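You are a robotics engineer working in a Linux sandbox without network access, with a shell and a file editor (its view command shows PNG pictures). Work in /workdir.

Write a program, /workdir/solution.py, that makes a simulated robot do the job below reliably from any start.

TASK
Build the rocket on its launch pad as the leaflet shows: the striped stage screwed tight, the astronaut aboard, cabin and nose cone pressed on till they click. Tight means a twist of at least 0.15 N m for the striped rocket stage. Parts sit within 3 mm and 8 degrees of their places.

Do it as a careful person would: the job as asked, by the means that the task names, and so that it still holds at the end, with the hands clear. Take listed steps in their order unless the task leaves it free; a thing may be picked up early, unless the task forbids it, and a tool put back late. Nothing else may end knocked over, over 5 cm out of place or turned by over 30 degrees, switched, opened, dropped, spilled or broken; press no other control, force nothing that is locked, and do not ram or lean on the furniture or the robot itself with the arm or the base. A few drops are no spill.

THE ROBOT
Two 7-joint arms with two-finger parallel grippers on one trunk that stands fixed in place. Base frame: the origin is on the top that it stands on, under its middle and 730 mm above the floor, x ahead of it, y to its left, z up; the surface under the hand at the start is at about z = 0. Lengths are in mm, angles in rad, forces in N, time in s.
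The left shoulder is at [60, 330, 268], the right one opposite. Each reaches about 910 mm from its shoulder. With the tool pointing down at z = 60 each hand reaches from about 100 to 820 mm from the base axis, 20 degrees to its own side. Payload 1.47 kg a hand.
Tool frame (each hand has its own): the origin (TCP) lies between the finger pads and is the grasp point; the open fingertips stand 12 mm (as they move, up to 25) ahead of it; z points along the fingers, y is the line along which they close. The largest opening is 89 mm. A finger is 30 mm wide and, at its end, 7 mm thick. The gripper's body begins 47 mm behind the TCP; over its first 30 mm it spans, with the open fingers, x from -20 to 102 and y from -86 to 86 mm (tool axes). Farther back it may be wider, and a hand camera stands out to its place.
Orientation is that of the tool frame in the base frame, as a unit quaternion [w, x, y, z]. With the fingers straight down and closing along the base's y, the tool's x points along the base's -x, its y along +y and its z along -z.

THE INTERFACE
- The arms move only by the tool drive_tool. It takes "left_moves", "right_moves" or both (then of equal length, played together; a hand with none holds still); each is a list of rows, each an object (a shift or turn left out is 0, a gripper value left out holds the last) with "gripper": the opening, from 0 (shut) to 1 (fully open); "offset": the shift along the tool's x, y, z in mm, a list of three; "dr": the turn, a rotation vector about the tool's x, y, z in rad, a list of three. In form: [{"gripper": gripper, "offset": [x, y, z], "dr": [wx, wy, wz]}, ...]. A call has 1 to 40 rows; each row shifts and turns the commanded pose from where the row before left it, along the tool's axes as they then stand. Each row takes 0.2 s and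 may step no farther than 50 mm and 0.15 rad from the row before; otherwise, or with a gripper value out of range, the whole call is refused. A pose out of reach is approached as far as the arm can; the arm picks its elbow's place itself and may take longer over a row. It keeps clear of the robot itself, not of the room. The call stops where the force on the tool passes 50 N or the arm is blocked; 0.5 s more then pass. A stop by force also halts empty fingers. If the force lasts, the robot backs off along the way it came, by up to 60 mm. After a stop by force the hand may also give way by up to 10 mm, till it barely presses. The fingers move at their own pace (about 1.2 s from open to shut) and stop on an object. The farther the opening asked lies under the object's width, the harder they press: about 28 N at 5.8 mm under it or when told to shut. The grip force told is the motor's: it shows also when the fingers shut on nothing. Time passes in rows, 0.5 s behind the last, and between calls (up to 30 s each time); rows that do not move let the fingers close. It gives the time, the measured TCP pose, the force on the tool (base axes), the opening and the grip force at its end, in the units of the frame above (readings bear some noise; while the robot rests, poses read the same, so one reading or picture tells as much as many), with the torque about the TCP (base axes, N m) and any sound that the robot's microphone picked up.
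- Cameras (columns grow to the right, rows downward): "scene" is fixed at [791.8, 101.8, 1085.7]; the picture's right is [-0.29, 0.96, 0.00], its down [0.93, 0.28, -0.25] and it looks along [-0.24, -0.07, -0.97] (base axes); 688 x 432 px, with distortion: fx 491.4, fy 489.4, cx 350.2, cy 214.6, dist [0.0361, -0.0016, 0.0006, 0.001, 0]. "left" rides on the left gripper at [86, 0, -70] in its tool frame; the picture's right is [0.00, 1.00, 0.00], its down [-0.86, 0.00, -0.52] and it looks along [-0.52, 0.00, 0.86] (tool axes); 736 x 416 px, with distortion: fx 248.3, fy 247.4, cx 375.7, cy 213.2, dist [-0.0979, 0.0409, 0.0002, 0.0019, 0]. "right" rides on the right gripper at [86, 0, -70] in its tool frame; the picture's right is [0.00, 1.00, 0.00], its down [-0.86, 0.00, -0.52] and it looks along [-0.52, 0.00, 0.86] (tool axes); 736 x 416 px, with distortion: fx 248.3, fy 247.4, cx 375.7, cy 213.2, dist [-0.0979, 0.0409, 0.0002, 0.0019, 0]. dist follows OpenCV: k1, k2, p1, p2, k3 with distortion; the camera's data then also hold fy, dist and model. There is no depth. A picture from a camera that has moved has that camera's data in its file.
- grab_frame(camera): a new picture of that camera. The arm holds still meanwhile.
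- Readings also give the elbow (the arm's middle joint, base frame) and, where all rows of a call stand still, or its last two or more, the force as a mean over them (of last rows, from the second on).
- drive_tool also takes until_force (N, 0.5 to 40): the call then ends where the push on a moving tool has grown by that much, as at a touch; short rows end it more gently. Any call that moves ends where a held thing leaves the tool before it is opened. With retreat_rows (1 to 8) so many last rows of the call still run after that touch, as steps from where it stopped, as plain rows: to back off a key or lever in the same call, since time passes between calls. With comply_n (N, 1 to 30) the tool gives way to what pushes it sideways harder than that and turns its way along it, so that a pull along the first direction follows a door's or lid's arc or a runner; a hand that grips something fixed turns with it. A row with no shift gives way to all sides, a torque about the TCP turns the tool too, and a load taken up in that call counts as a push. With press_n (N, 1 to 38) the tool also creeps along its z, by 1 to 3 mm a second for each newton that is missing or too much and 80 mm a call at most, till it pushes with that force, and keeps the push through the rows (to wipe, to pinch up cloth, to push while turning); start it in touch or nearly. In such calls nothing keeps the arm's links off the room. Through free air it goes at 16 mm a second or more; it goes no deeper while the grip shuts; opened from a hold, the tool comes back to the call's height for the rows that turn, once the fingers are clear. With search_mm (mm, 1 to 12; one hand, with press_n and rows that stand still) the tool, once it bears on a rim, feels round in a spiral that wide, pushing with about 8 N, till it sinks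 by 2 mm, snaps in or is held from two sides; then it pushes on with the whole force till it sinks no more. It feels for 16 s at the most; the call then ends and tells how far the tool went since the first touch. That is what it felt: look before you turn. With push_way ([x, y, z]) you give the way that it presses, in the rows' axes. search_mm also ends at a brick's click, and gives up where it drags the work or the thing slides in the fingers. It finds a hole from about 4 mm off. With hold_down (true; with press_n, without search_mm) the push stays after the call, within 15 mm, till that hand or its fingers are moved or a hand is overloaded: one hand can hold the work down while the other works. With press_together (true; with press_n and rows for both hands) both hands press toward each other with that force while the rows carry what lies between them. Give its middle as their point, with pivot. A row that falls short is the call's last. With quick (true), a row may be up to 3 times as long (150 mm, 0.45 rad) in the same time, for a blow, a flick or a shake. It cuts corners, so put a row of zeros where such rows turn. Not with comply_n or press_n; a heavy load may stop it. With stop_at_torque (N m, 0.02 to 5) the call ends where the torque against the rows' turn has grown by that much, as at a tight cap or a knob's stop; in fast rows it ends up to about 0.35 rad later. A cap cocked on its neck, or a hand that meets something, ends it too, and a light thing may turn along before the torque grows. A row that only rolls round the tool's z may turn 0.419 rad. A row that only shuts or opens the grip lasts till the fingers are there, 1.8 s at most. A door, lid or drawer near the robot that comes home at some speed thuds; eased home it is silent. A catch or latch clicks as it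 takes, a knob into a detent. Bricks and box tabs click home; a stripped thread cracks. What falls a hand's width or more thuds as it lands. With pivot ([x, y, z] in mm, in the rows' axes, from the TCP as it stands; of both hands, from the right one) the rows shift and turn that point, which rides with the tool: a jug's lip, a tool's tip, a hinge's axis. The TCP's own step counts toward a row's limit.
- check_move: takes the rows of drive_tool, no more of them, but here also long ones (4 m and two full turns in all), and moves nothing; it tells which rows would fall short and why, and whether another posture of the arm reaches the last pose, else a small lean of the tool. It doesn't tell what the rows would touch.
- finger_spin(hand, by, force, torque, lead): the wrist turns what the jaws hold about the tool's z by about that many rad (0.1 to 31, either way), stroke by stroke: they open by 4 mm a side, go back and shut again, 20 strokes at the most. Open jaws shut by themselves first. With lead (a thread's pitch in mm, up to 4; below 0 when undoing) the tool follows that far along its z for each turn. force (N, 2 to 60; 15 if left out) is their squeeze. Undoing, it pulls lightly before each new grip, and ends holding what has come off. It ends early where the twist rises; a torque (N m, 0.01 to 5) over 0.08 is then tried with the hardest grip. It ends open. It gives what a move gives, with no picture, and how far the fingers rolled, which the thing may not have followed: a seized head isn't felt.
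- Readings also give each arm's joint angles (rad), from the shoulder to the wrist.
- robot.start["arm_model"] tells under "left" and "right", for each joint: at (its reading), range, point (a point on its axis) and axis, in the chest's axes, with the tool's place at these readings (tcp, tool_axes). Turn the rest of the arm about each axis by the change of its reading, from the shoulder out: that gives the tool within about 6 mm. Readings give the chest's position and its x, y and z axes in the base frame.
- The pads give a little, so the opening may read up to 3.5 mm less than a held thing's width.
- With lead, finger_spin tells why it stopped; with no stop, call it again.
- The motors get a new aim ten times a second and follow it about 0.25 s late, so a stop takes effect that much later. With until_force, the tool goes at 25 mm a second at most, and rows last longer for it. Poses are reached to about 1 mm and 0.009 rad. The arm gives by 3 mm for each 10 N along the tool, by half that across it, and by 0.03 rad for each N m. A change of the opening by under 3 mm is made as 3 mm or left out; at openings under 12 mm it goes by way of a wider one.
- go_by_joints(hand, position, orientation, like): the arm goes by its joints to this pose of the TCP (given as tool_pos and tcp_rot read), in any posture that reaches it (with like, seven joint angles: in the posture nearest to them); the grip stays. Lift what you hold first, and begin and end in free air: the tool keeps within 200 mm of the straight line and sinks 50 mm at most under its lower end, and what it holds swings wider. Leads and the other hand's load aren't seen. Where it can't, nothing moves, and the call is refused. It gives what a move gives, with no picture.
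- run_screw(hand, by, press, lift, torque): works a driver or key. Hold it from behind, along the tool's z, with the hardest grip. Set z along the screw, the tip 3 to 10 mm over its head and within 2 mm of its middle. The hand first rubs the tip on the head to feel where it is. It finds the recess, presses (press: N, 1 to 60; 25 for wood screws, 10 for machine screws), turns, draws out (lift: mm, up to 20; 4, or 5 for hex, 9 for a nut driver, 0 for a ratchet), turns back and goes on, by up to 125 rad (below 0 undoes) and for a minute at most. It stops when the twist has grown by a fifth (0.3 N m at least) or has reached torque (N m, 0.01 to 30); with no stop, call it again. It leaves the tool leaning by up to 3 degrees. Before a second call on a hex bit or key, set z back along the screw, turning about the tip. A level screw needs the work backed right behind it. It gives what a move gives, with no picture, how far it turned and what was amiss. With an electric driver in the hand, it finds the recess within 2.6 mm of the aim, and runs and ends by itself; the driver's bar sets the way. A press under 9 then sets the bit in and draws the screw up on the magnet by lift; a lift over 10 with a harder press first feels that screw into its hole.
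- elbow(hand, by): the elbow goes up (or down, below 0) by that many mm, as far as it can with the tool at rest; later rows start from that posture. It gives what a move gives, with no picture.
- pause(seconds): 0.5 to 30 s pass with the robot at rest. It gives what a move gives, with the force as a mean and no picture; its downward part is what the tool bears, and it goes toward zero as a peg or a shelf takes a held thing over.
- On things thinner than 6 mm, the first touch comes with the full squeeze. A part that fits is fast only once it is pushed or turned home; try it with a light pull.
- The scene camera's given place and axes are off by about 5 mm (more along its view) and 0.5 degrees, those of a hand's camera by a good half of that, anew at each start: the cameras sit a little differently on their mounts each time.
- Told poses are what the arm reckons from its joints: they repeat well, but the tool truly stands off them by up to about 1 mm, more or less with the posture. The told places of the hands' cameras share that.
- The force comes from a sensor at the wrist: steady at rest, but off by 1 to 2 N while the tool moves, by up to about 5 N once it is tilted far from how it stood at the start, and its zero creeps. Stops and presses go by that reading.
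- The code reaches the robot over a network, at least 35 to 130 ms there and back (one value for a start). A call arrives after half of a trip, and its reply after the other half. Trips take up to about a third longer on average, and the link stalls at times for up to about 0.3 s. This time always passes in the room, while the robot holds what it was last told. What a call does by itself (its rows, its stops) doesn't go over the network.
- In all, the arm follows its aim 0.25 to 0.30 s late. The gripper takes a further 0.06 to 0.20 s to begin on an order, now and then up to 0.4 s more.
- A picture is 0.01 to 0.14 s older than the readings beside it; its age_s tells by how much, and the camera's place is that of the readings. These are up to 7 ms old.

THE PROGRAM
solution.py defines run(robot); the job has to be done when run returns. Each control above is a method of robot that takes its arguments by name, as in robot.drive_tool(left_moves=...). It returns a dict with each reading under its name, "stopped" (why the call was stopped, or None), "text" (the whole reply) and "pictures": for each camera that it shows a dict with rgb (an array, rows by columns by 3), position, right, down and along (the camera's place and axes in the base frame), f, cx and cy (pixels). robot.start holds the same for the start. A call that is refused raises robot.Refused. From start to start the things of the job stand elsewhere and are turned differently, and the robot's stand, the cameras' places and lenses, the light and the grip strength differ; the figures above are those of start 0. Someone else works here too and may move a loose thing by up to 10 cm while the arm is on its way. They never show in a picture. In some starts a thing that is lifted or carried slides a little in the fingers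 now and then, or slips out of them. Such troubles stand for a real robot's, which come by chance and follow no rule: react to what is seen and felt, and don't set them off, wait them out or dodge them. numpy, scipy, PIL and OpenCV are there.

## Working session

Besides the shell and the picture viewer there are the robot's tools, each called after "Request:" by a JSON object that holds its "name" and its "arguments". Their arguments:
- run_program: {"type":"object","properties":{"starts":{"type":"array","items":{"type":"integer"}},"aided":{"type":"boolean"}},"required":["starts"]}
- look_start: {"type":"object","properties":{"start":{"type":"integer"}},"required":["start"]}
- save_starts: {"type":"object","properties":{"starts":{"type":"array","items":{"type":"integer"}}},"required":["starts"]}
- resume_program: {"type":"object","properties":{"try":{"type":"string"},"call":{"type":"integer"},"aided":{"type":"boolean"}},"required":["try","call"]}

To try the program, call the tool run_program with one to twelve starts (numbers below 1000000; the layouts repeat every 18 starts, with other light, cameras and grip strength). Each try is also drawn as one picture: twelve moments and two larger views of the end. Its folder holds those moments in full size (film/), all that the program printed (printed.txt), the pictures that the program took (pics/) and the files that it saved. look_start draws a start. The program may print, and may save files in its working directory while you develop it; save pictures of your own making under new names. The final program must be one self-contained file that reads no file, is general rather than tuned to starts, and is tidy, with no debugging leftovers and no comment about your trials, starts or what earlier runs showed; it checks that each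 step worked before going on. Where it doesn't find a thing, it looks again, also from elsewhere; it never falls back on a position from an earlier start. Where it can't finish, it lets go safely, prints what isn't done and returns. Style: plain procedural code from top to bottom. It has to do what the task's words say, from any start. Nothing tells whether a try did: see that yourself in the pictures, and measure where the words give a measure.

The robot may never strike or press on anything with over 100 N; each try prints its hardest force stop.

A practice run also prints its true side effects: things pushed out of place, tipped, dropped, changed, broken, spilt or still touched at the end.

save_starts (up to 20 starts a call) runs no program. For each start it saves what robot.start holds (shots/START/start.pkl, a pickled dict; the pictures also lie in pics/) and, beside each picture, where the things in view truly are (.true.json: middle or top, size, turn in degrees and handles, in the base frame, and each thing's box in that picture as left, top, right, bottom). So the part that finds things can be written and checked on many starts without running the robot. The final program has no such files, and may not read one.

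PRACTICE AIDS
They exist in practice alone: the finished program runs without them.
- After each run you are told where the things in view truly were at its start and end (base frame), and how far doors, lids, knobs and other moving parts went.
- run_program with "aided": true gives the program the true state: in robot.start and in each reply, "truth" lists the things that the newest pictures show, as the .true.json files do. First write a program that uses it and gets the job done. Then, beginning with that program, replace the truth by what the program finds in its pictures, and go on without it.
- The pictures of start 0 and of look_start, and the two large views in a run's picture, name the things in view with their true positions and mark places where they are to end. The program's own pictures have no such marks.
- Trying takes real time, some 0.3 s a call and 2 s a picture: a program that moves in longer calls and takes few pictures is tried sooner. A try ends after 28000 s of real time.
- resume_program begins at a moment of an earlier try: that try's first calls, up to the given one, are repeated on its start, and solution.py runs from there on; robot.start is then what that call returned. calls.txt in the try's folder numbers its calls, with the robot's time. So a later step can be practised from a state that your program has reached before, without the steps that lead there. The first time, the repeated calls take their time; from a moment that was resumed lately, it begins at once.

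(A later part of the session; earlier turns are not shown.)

```bash
cd /workdir; ls -la . src tmp runs; cat build.sh; cat src/a_head.py src/b_shapes.py
```

```text
.:
total 48
drwxr-xr-x  8 agent agent 4096 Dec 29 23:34 .
drwxr-xr-x 22 root  root  4096 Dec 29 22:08 ..
-rwxr-xr-x  1 agent agent  287 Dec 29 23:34 build.sh
drwxr-xr-x  2 agent agent 4096 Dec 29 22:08 pics
drwxr-xr-x  7 agent agent 4096 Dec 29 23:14 runs
drwxr-xr-x 20 agent agent 4096 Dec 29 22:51 shots
-rw-r--r--  1 agent agent 5438 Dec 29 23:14 solution.py
drwxr-xr-x  2 agent agent 4096 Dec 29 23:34 src
drwxr-xr-x  3 agent agent 4096 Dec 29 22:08 start0
drwxr-xr-x  2 agent agent 4096 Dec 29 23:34 tmp

runs:
total 28
drwxr-xr-x 7 agent agent 4096 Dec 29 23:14 .
drwxr-xr-x 8 agent agent 4096 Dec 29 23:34 ..
drwxr-xr-x 3 agent agent 4096 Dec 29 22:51 002_start1
drwxr-xr-x 4 agent agent 4096 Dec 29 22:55 003_start0
drwxr-xr-x 4 agent agent 4096 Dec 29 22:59 004_start0
drwxr-xr-x 4 agent agent 4096 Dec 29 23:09 005_start0
drwxr-xr-x 4 agent agent 4096 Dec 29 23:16 006_start0

src:
total 64
drwxr-xr-x 2 agent agent  4096 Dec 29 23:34 .
drwxr-xr-x 8 agent agent  4096 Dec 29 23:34 ..
-rw-r--r-- 1 agent agent  2182 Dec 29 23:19 a_head.py
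-rw-r--r-- 1 agent agent  8925 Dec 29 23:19 b_shapes.py
-rw-r--r-- 1 agent agent  4438 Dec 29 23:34 c_parts.py
-rw-r--r-- 1 agent agent  5472 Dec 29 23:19 d_vision.py
-rw-r--r-- 1 agent agent 11844 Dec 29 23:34 e_arms.py
-rw-r--r-- 1 agent agent  1416 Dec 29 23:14 x1.py
-rw-r--r-- 1 agent agent  4022 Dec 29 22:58 xlib.py
-rw-r--r-- 1 agent agent  2418 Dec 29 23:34 z_dev.py

tmp:
total 9612
drwxr-xr-x 2 agent agent    4096 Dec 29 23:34 .
drwxr-xr-x 8 agent agent    4096 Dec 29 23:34 ..
-rw-r--r-- 1 agent agent  440398 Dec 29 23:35 a.png
-rw-r--r-- 1 agent agent 1735549 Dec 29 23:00 b.png
-rw-r--r-- 1 agent agent     625 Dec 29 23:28 cal0.pkl
-rw-r--r-- 1 agent agent    1521 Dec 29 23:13 core0.py
-rw-r--r-- 1 agent agent    5067 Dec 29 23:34 dev.py
-rw-r--r-- 1 agent agent     620 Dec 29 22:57 kin.py
-rw-r--r-- 1 agent agent 2672006 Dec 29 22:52 m0.png
-rw-r--r-- 1 agent agent 2510855 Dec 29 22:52 m1.png
-rw-r--r-- 1 agent agent 2408033 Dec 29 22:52 m2.png
-rw-r--r-- 1 agent agent     763 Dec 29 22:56 mont.py
-rw-r--r-- 1 agent agent     381 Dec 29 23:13 t1.py
-rw-r--r-- 1 agent agent     374 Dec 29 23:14 t2.py
-rw-r--r-- 1 agent agent     894 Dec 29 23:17 t3.py
-rw-r--r-- 1 agent agent    1069 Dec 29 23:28 t4.py
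-rw-r--r-- 1 agent agent     631 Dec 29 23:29 t5.py
-rw-r--r-- 1 agent agent    3151 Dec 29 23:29 t6.py
-rw-r--r-- 1 agent agent     836 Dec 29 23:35 t7.py
-rw-r--r-- 1 agent agent    1016 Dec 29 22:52 tab.py
#!/bin/bash
# build.sh [experiment file]  -> solution.py ; "build.sh final" leaves the dev wrapper out
cd /workdir
if [ "$1" = final ]; then cat src/[a-m]_*.py > solution.py
else cat src/[a-m]_*.py $1 src/z_dev.py > solution.py; fi
python3 -m py_compile solution.py && wc -l solution.py
"""Builds the toy rocket on its launch pad with two arms.

Lengths are in mm, angles in rad, forces in N. A pose is a 4 x 4 matrix. Every part is found by
fitting its known shape to the edges in pictures of the hand cameras: where it lies, how it sits
in the fingers and where it has come to rest on the rocket.
"""
import itertools

import cv2
import numpy as np
from scipy.spatial.transform import Rotation

X, Y, Z = np.eye(3)
HANDS = ("left", "right")


# ------------------------------------------------------------------------------------ geometry

def unit(v):
    v = np.asarray(v, float)
    return v / (np.linalg.norm(v, axis=-1, keepdims=True) + 1e-12)


def turn(vector):
    """Rotation matrix of a rotation vector."""
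    return cv2.Rodrigues(np.asarray(vector, float))[0]


def turn_vector(matrix):
    return Rotation.from_matrix(matrix).as_rotvec()


def frame(origin=(0, 0, 0), axes=np.eye(3)):
    pose = np.eye(4)
    pose[:3, :3], pose[:3, 3] = axes, origin
    return pose


def shift(x=0.0, y=0.0, z=0.0):
    return frame((x, y, z))


def spin(angle, axis=Z):
    return frame(axes=turn(angle * axis))


def inverse(pose):
    return frame(-pose[:3, :3].T @ pose[:3, 3], pose[:3, :3].T)


def carry(pose, points):
    return points @ pose[:3, :3].T + pose[:3, 3]


def angle_between(a, b):
    return float(np.arccos(np.clip(unit(a) @ unit(b), -1, 1)))


def swing(a, b):
    """The smallest rotation that takes direction a to direction b."""
    normal = np.cross(unit(a), unit(b))
    if np.linalg.norm(normal) < 1e-9:
        normal = np.cross(a, X if abs(a[0]) < 0.9 else Y)
    return turn(unit(normal) * angle_between(a, b))


def wrap(angle, period=2 * np.pi):
    return (angle + period / 2) % period - period / 2


def heading(vector):
    return float(np.arctan2(vector[1], vector[0]))


def level(angle):
    """The horizontal direction with this heading."""
    return np.array([np.cos(angle), np.sin(angle), 0.0])


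def moved(pose, step, about):
    """The pose shifted by step[:3] and turned by the rotation vector step[3:] about a point."""
    rotation = turn(step[3:])
    return frame(about + step[:3] - rotation @ about, rotation) @ pose


# -------------------------------------------------------------------------------------- shapes

def section(polygons):
    """A table of the depth (below 0: distance) of points in a plane figure."""
    corners = np.vstack(polygons)
    pitch = max(0.25, np.ptp(corners, axis=0).max() / 300)
    low, high = corners.min(0) - 24 * pitch, corners.max(0) + 24 * pitch
    grid = np.stack(np.meshgrid(*[np.arange(a, b, pitch) for a, b in zip(low, high)], indexing="ij"), -1)
    distance, inside = np.full(grid.shape[:2], np.inf), np.zeros(grid.shape[:2], bool)
    for polygon in polygons:
        for a, b in zip(polygon, np.roll(polygon, -1, 0)):
            side, offset = b - a, grid - a
            share = np.clip(offset @ side / (side @ side + 1e-12), 0, 1)
            distance = np.minimum(distance, np.linalg.norm(offset - share[..., None] * side, axis=-1))
            spanned = (a[1] > grid[..., 1]) != (b[1] > grid[..., 1])
            inside ^= spanned & ((offset[..., 0] * side[1] < offset[..., 1] * side[0]) == (side[1] > 0))
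    return dict(low=low, pitch=pitch, table=np.where(inside, distance, -distance).astype(np.float32))


def section_depth(figure, u, v):
    i, j = (u - figure["low"][0]) / figure["pitch"], (v - figure["low"][1]) / figure["pitch"]
    rows, columns = figure["table"].shape
    ci, cj = np.clip(i, 0, rows - 1), np.clip(j, 0, columns - 1)
    return figure["table"][(ci + 0.5).astype(int), (cj + 0.5).astype(int)] - np.hypot(i - ci, j - cj) * figure["pitch"]


def spread(a, b, spacing):
    """Evenly spaced points between a and b."""
    count = max(1, round(np.linalg.norm(b - a) / spacing))
    return a + (np.arange(count)[:, None] + 0.5) / count * (b - a)


def circle(radius, height, spacing):
    count = max(12, round(2 * np.pi * radius / spacing))
    out = np.array([level(a) for a in (np.arange(count) + 0.5) * 2 * np.pi / count])
    return radius * out + height * Z, out


def lathe(corners, spacing=2.5, clear=False):
    """A turned piece. Its outline runs from the bottom up and outside first, as (radius, height,
    colour of the side that begins there); sides without a colour are not looked for."""
    outline = np.array([corner[:2] for corner in corners], float)
    paints = [corner[2] for corner in corners]
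    sides = np.roll(outline, -1, 0) - outline
    normals = unit(sides[:, ::-1] * [1, -1])
    piece = dict(edges=[], walls=[], skin=[], clear=clear, cut=False, frame=None)
    for k, (radius, height) in enumerate(outline):
        sharp = normals[k] @ normals[k - 1] < 0.9 or paints[k] != paints[k - 1]
        if radius > 0 and sharp and (paints[k] or paints[k - 1]):
            points, out = circle(radius, height, spacing)
            piece["edges"].append(np.hstack([points, np.cross(Z, out)]))
        if paints[k]:
            if normals[k, 0] > 0.3:
                piece["walls"] += [[*at, *normals[k]] for at in spread(outline[k], outline[k] + sides[k], spacing)]
            for r, z in spread(outline[k], outline[k] + sides[k], 2.4 * spacing):
                points, out = circle(r, z, 2.8 * spacing)
                piece["skin"] += [(p, normals[k, 0] * o + normals[k, 1] * Z, paints[k]) for p, o in zip(points, out)]
    mirrored = np.vstack([outline, outline[::-1] * [-1, 1]])
    solid = outline[0, 0] == 0 and outline[-1, 0] == 0
    piece["figure"] = section([np.delete(mirrored, [len(outline), -1], 0) if solid else outline])
    piece["corners"] = np.vstack([circle(r, z, max(r, 1) / 4)[0] for r, z in outline])
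    return piece


def prism(polygons, low, high, paint, pose=np.eye(4), spacing=2.5, cut=False):
    """A piece of even thickness: counter-clockwise polygons in x and y, from z = low to high."""
    polygons = [np.array(polygon, float) for polygon in polygons]
    piece = dict(edges=[], walls=[], skin=[], clear=False, cut=cut, frame=inverse(pose), span=(low, high),
                 figure=section(polygons))
    lines, skin = [], []
    for polygon in polygons:
        for a, b in zip(polygon, np.roll(polygon, -1, 0)):
            lines += [(np.r_[a, low], np.r_[b, low]), (np.r_[a, high], np.r_[b, high]), (np.r_[a, low], np.r_[a, high])]
            for at in spread(a, b, 2.4 * spacing):
                skin += [(p, np.cross(unit(np.r_[b - a, 0]), Z)) for p in spread(np.r_[at, low], np.r_[at, high], 2.4 * spacing)]
    corners = np.vstack(polygons)
    for at in itertools.product(*[spread(a, b, 2.4 * spacing)[:, 0] for a, b in zip(corners.min(0)[:, None], corners.max(0)[:, None])]):
        if section_depth(piece["figure"], *np.array(at)) > 1:
            skin += [(np.r_[at, low], -Z), (np.r_[at, high], Z)]
    if paint:
        for a, b in lines:
            points = carry(pose, spread(a, b, spacing))
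            piece["edges"].append(np.hstack([points, np.tile(pose[:3, :3] @ unit(b - a), (len(points), 1))]))
        piece["skin"] = [] if cut else [(carry(pose, p), pose[:3, :3] @ n, paint) for p, n in skin]
    piece["corners"] = carry(pose, np.array([a for line in lines for a in line]))
    return piece


def rectangle(x0, x1, y0, y1):
    return [(x0, y0), (x1, y0), (x1, y1), (x0, y1)]


def piece_depth(piece, points):
    if piece["frame"] is None:
        return section_depth(piece["figure"], np.hypot(points[..., 0], points[..., 1]), points[..., 2])
    local = carry(piece["frame"], points)
    across = section_depth(piece["figure"], local[..., 0], local[..., 1])
    along = np.minimum(local[..., 2] - piece["span"][0], piece["span"][1] - local[..., 2])
    return np.where((across < 0) & (along < 0), -np.hypot(across, along), np.minimum(across, along))


def depth(shape, points, opaque=False):
    """How deep points lie in a shape (below 0: how far outside it)."""
    result = np.full(points.shape[:-1], -np.inf)
    for piece in shape["pieces"]:
        if not (opaque and piece["clear"]):
            inner = piece_depth(piece, points)
            result = np.minimum(result, -inner) if piece["cut"] else np.maximum(result, inner)
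    return result


def assemble(*pieces):
    """A shape from pieces, with the edges and the coloured points that lie on its outside."""
    shape = dict(pieces=pieces)
    edges = [np.zeros((0, 6))]
    for piece in pieces:
        for points in piece["edges"]:
            keep = np.ones(len(points), bool)
            for other in pieces:
                if other is not piece and not piece["cut"]:
                    keep &= piece_depth(other, points[:, :3] * [0.99, 0.99, 1] if other["cut"] else points[:, :3]) < (-0.3 if other["cut"] else 0.3)
            edges.append(points[keep])
    skin = [spot for piece in pieces for spot in piece["skin"]]
    spots, normals = (np.array([spot[k] for spot in skin]).reshape(-1, 3) for k in (0, 1))
    outside = (depth(shape, spots + 0.8 * normals) < 0) & (depth(shape, spots - 0.6 * normals) > 0)
    corners = np.vstack([piece["corners"] for piece in pieces if not piece["cut"]])
    middle = (corners.min(0) + corners.max(0)) / 2
    shape.update(edges=np.vstack(edges), walls=np.array([w for piece in pieces for w in piece["walls"]]).reshape(-1, 4),
                 spots=spots[outside], normals=normals[outside], paints=np.array([spot[2] for spot in skin])[outside],
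                 corners=corners, middle=middle, radius=np.linalg.norm(corners - middle, axis=1).max())
    return shape


def outline(shape, eye):
    """Points and directions of a shape's edges, and of its round walls as seen from an eye."""
    r, z, out, up = shape["walls"].T
    cosine = (r - up * (eye[2] - z) / out) / (np.hypot(*eye[:2]) + 1e-9)
    seen = np.abs(cosine) < 0.98
    parts = [shape["edges"]]
    for sign in (1, -1):
        angle = heading(eye) + sign * np.arccos(cosine[seen])
        c, s = np.cos(angle), np.sin(angle)
        parts.append(np.c_[r[seen] * c, r[seen] * s, z[seen], -up[seen] * c, -up[seen] * s, out[seen]])
    both = np.vstack(parts)
    return both[:, :3], both[:, 3:]


def hidden(points, eye, solids):
    """Which points are hidden from the eye by the solids, given as (shape, pose, least depth)."""
    covered = np.zeros(len(points), bool)
    for shape, pose, least in solids:
        back = inverse(pose)
        local, source = carry(back, points), carry(back, eye)
        rays = unit(source - local)
        closest = ((shape["middle"] - local) * rays).sum(1)
        half = np.sqrt(np.maximum((shape["radius"] + 2) ** 2 - ((shape["middle"] - local) ** 2).sum(1) + closest ** 2, 0))
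        near, far = np.maximum(closest - half, 0.8), np.minimum(closest + half, np.linalg.norm(source - local, axis=1))
        hit = np.flatnonzero((far > near) & ~covered)
        if len(hit):
            along = near[hit, None] + (far - near)[hit, None] * np.linspace(0, 1, 36) ** 1.3
            samples = (local[hit, None] + along[..., None] * rays[hit, None]).astype(np.float32)
            covered[hit] = depth(shape, samples, opaque=True).max(1) > least
    return covered
```

```bash
cd /workdir; cat src/c_parts.py src/d_vision.py
```

```text
# --------------------------------------------------------------------------- the kit and the hand

UPRIGHT = frame(axes=np.array([X, Z, -Y]).T)
SIDEWAYS = frame(axes=np.array([Y, Z, X]).T)
T_SLOT = np.array([(13.1, -4.9), (18, -4.9), (18, -2.3), (23.9, -2.3), (23.9, 2.3), (18, 2.3), (18, 4.9), (13.1, 4.9)])
BOARD = prism([rectangle(-120, 120, -140, 140)], 0, 12, "slate", spacing=7)

SHAPES = {
    "pad": assemble(
        lathe([(0, 0, None), (68, 0, None), (68, 10.5, None), (67.2, 11, "grey"), (59.95, 12.1, "yellow"), (57.25, 12.1, "grey"),
               (31.2, 12.1, "steel"), (0, 12.1, None)], 4),
        prism([rectangle(-6, 6, -6, 6)], 12, 84.4, "steel"),
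        lathe([(0, 84, None), (4, 84, None), (4, 91, "steel"), (4, 101.8, "steel"), (3, 104.4, "steel"), (0, 104.4, None)], 1.5)),
    "nozzle": assemble(lathe([(8.8, 0, "black"), (20.8, 0, "black"), (20.8, 6, "black"), (14, 24, "black"), (8.8, 24, None)], 2)),
    "tail": assemble(
        lathe([(0, 0, "white"), (24.1, 0, "white"), (24.1, 44, "white"), (0, 44, None)]),
        prism([T_SLOT @ turn(k * np.pi / 2 * Z)[:2, :2] for k in range(4)] + [rectangle(-6.15, 6.15, -6.15, 6.15)],
              -0.01, 44.01, "white", cut=True)),
    "fin": assemble(
        prism([[(4.2, 16), (12, 16), (30, 0), (45, 0), (45, 32.7), (22.2, 55.8), (11.5, 60), (4.2, 60)]], -2, 2, "red", UPRIGHT, 2),
        prism([rectangle(0, 4.2, 16, 60)], -4.5, 4.5, "red", UPRIGHT, 2)),
    "ring": assemble(lathe([(8.8, 0, "blue"), (26, 0, "blue"), (26, 10, "blue"), (8.8, 10, None)])),
    "stage": assemble(lathe([(4.5, 0, "white"), (24, 0, "white"), (24, 22, "red"), (24, 30, "white"), (24, 50, "white"),
                             (18.5, 50, "white"), (18.5, 55, "white"), (17, 57, "white"), (0, 57, None), (0, 16, None), (4.5, 16, None)])),
    "cabin": assemble(
        lathe([(0, 0, None), (24, 0, "blue"), (24, 11.8, "blue"), (11.9, 11.8, "blue"), (11.9, 16.7, "blue"), (9.7, 16.7, None),
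               (9.7, 11.8, None), (0, 11.8, None)]),
        lathe([(21, 11.8, None), (24, 11.8, "glass"), (24, 40, "glass"), (21, 40, None)], clear=True)),
    "astronaut": assemble(lathe([(0, 0, None), (8.8, 0, "orange"), (8.8, 4, "orange"), (7.9, 7, "orange"), (7.9, 20, "orange"),
                                 (8.8, 23, "orange"), (8.6, 30, "orange"), (7.6, 32.5, "white"), (8.1, 35.2, "black"),
                                 (8.1, 40, "white"), (7.2, 43, "white"), (4.8, 46, "white"), (0, 46, None)], 1.5)),
    "nose": assemble(lathe([(25, 0, "red"), (27.5, 0, "red"), (27.6, 10, "red"), (26.3, 20, "red"), (23.4, 30, "red"), (19.4, 40, "red"),
                            (14.6, 50, "red"), (8.5, 60, "red"), (1.2, 69.3, "red"), (0, 69.3, None), (0, 30, None), (12.3, 30, None),
                            (12.3, 7.3, "red"), (25, 7.3, None)])),
    "hull board": assemble(BOARD),
    "fin board": assemble(BOARD, prism([rectangle(-100, -30, -90, 110)], 12, 34, "wood", spacing=6)),
    "leaflet": assemble(prism([[(-96, 0), (96, 0), (-88, 265), (-96, 262)]], -210, 210, "paper", SIDEWAYS @ frame(axes=np.diag([1, 1, 1])), 12)),
}

CAMERA_MOUNT = frame((86, 0, -70), np.array([[0, 1, 0], [-0.8559, 0, -0.5172], [-0.5172, 0, 0.8559]]).T)
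FINGER = assemble(prism([[(0, 0), (0, -42), (6, -60), (40, -85), (55, -70), (24, -38), (13, -34), (13, -20), (7, -18), (7, 0)]],
                        -15, 15, None, SIDEWAYS))
FULL_GAP = 89.0

STATE = {"mount error": {camera: np.eye(4) for camera in HANDS + ("scene",)}, "things": {}, "aim": {},
         "held": dict.fromkeys(HANDS)}


def finger_reach(gap):
    """How far the fingertips stand ahead of the TCP at an opening."""
    return float(np.sqrt(55 ** 2 - (gap / 2 - 9) ** 2) - 29.8)


def finger_poses(gap):
    return [spin(angle) @ shift(0, gap / 2, finger_reach(gap)) for angle in (0, np.pi)]


def hand_balls(gap):
    """Balls (x, y, z, radius) in the tool frame that cover the hand."""
    finger = [(x, 3.5, z, 3.5) for x in (-12, -4, 4, 12) for z in (-3, -11, -18)]
    finger += [(x, 7, z, 7) for x in (-9, 0, 9) for z in (-26, -35)] + [(0, 14, -47, 17), (0, 26, -66, 18)]
    balls = [(x, side * (y + gap / 2), z + finger_reach(gap), r) for x, y, z, r in finger for side in (1, -1)]
    balls += [(0, y, -68, 22) for y in (-45, -15, 15, 45)] + [(0, y, z, 42) for y in (-25, 25) for z in (-100, -135)]
    balls += [(84, y, -74, 27) for y in (-12, 12)] + [(55, 0, -105, 32)]
    return np.array(balls, float)


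# ------------------------------------------------------------------------------------ pictures

def make_view(picture, camera, gap=None):
    """What is kept of a picture. A hand camera's place also tells the tool's pose."""
    u, _, v = np.linalg.svd(np.array([picture["right"], picture["down"], picture["along"]], float).T)
    told = frame(picture["position"], u @ v)
    rgb = cv2.GaussianBlur(np.asarray(picture["rgb"], np.float32), (0, 0), 0.6)
    view = dict(camera=camera, told=told, rgb=rgb, focal=np.array([picture["f"], picture.get("fy", picture["f"])]),
                centre=np.array([picture["cx"], picture["cy"]]), dist=picture.get("dist", np.zeros(5)), blockers=[])
    if camera in HANDS:
        view["tool"] = told @ inverse(CAMERA_MOUNT)
        view["blockers"] = [(FINGER, view["tool"] @ pose, -1.2) for pose in finger_poses(gap)]
    return view


def camera_pose(view):
    return view["told"] @ STATE["mount error"][view["camera"]]


def project(view, points):
    local = carry(inverse(camera_pose(view)), points)
    x, y = (local[..., k] / np.maximum(local[..., 2], 1) for k in (0, 1))
    k1, k2, p1, p2, k3 = view["dist"]
    square = np.minimum(x * x + y * y, 4)
    radial = 1 + square * (k1 + square * (k2 + square * k3))
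    bent = [x * radial + 2 * p1 * x * y + p2 * (square + 2 * x * x), y * radial + p1 * (square + 2 * y * y) + 2 * p2 * x * y]
    return np.stack(bent, -1) * view["focal"] + view["centre"]


def in_picture(view, pixels, margin=3):
    rows, columns = view["rgb"].shape[:2]
    rows -= 14 * (view["camera"] in HANDS)
    return (pixels > margin).all(-1) & (pixels < [columns - margin, rows - margin]).all(-1)


def sample(image, pixels):
    pixels = pixels.astype(np.float32).reshape(len(pixels), -1, 2)
    return cv2.remap(image, pixels[..., 0], pixels[..., 1], cv2.INTER_LINEAR, borderMode=cv2.BORDER_REPLICATE)


def seen_outline(view, shape, pose, others=()):
    """The visible points of a shape's outline, with their directions."""
    eye = camera_pose(view)[:3, 3]
    points, tangents = outline(shape, carry(inverse(pose), eye))
    points, tangents = carry(pose, points), tangents @ pose[:3, :3].T
    keep = in_picture(view, project(view, points)) & (np.abs((unit(eye - points) * tangents).sum(1)) < 0.97)
    points, tangents = points[keep], tangents[keep]
    keep = ~hidden(points, eye, view["blockers"] + [(shape, pose, 0.3), *others])
    return points[keep], tangents[keep]


def match_edges(view, points, tangents, reach):
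    """Looks across the outline for the picture's edges. Gives for each point the pixels that it
    moves across its edge for a mm along x, y and z, the pixels to that edge and its clearness."""
    if len(points) == 0:
        return np.zeros((0, 3)), np.zeros(0), np.zeros(0)
    pixels = project(view, points[:, None] + 0.1 * np.vstack([np.zeros(3), np.eye(3)]))
    slopes = (pixels[:, 1:] - pixels[:, :1]) / 0.1
    along = unit(np.einsum("ni,nij->nj", tangents, slopes))
    across = along[:, ::-1] * [1, -1]
    offsets = np.arange(-reach - 1, reach + 1.1, 0.5)
    line = pixels[:, :1] + offsets[:, None] * across[:, None]
    before, after = (sample(view["rgb"], line + side * along[:, None]) for side in (-0.8, 0.8))
    colour = (before + after) / 2
    change = np.linalg.norm(colour[:, 2:] - colour[:, :-2], axis=2)
    clean = change - 0.6 * np.linalg.norm(after - before, axis=2)[:, 1:-1]
    contrast = np.maximum(clean - 1.0, 0) / (0.035 * colour[:, 1:-1].mean(2) + 3.5)
    peak = (change[:, 1:-1] >= change[:, :-2]) & (change[:, 1:-1] > change[:, 2:])
    clearness = (contrast / (contrast + 1))[:, 1:-1] * peak
    best = np.argmax(clearness * np.exp(-0.9 * (offsets[2:-2] / reach) ** 2), 1)
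    rows = np.arange(len(points))
    a, b, c = (change[rows, best + k] for k in range(3))
    distance = offsets[2:-2][best] + np.clip(0.25 * (a - c) / np.minimum(a - 2 * b + c, -1e-6), -0.25, 0.25)
    return np.einsum("nij,nj->ni", slopes, across), distance, clearness[rows, best]


def edge_rows(view, points, tangents, reach, about):
    """Weighted equations for a step of the outline: its shift, and its turn about a point."""
    slopes, distance, clearness = match_edges(view, points, tangents, reach)
    weight = clearness / (1 + (distance / (0.4 * reach)) ** 2) / (0.4 + 0.25 * reach)
    return np.hstack([slopes, np.cross(points - about, slopes)]) * weight[:, None], distance * weight


def fit(shape, pose, views, reaches=(5, 3, 2, 1.5), slack=(20, 20, 20, 0.5, 0.5, 0.5), axes=np.eye(3), others=()):
    """Moves a shape till its outline lies on the edges in the views. The slack tells how far it
    may be from the given pose, along and about the axes."""
    stiffness = np.kron(np.eye(2), axes.T) / np.array(slack)[:, None]
    gone = np.zeros(6)
    for reach in reaches:
        seen = [[carry(inverse(pose), points), tangents @ pose[:3, :3]]
                for points, tangents in (seen_outline(view, shape, pose, others) for view in views)]
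        for _ in range(2):
            middle = carry(pose, shape["middle"])
            blocks = [edge_rows(view, carry(pose, points), tangents @ pose[:3, :3].T, reach, middle)
                      for view, (points, tangents) in zip(views, seen)] + [(stiffness, -stiffness @ gone)]
            step = np.linalg.lstsq(np.vstack([b[0] for b in blocks]), np.concatenate([b[1] for b in blocks]), rcond=None)[0]
            pose, gone = moved(pose, step, middle), gone + step
    return pose
```

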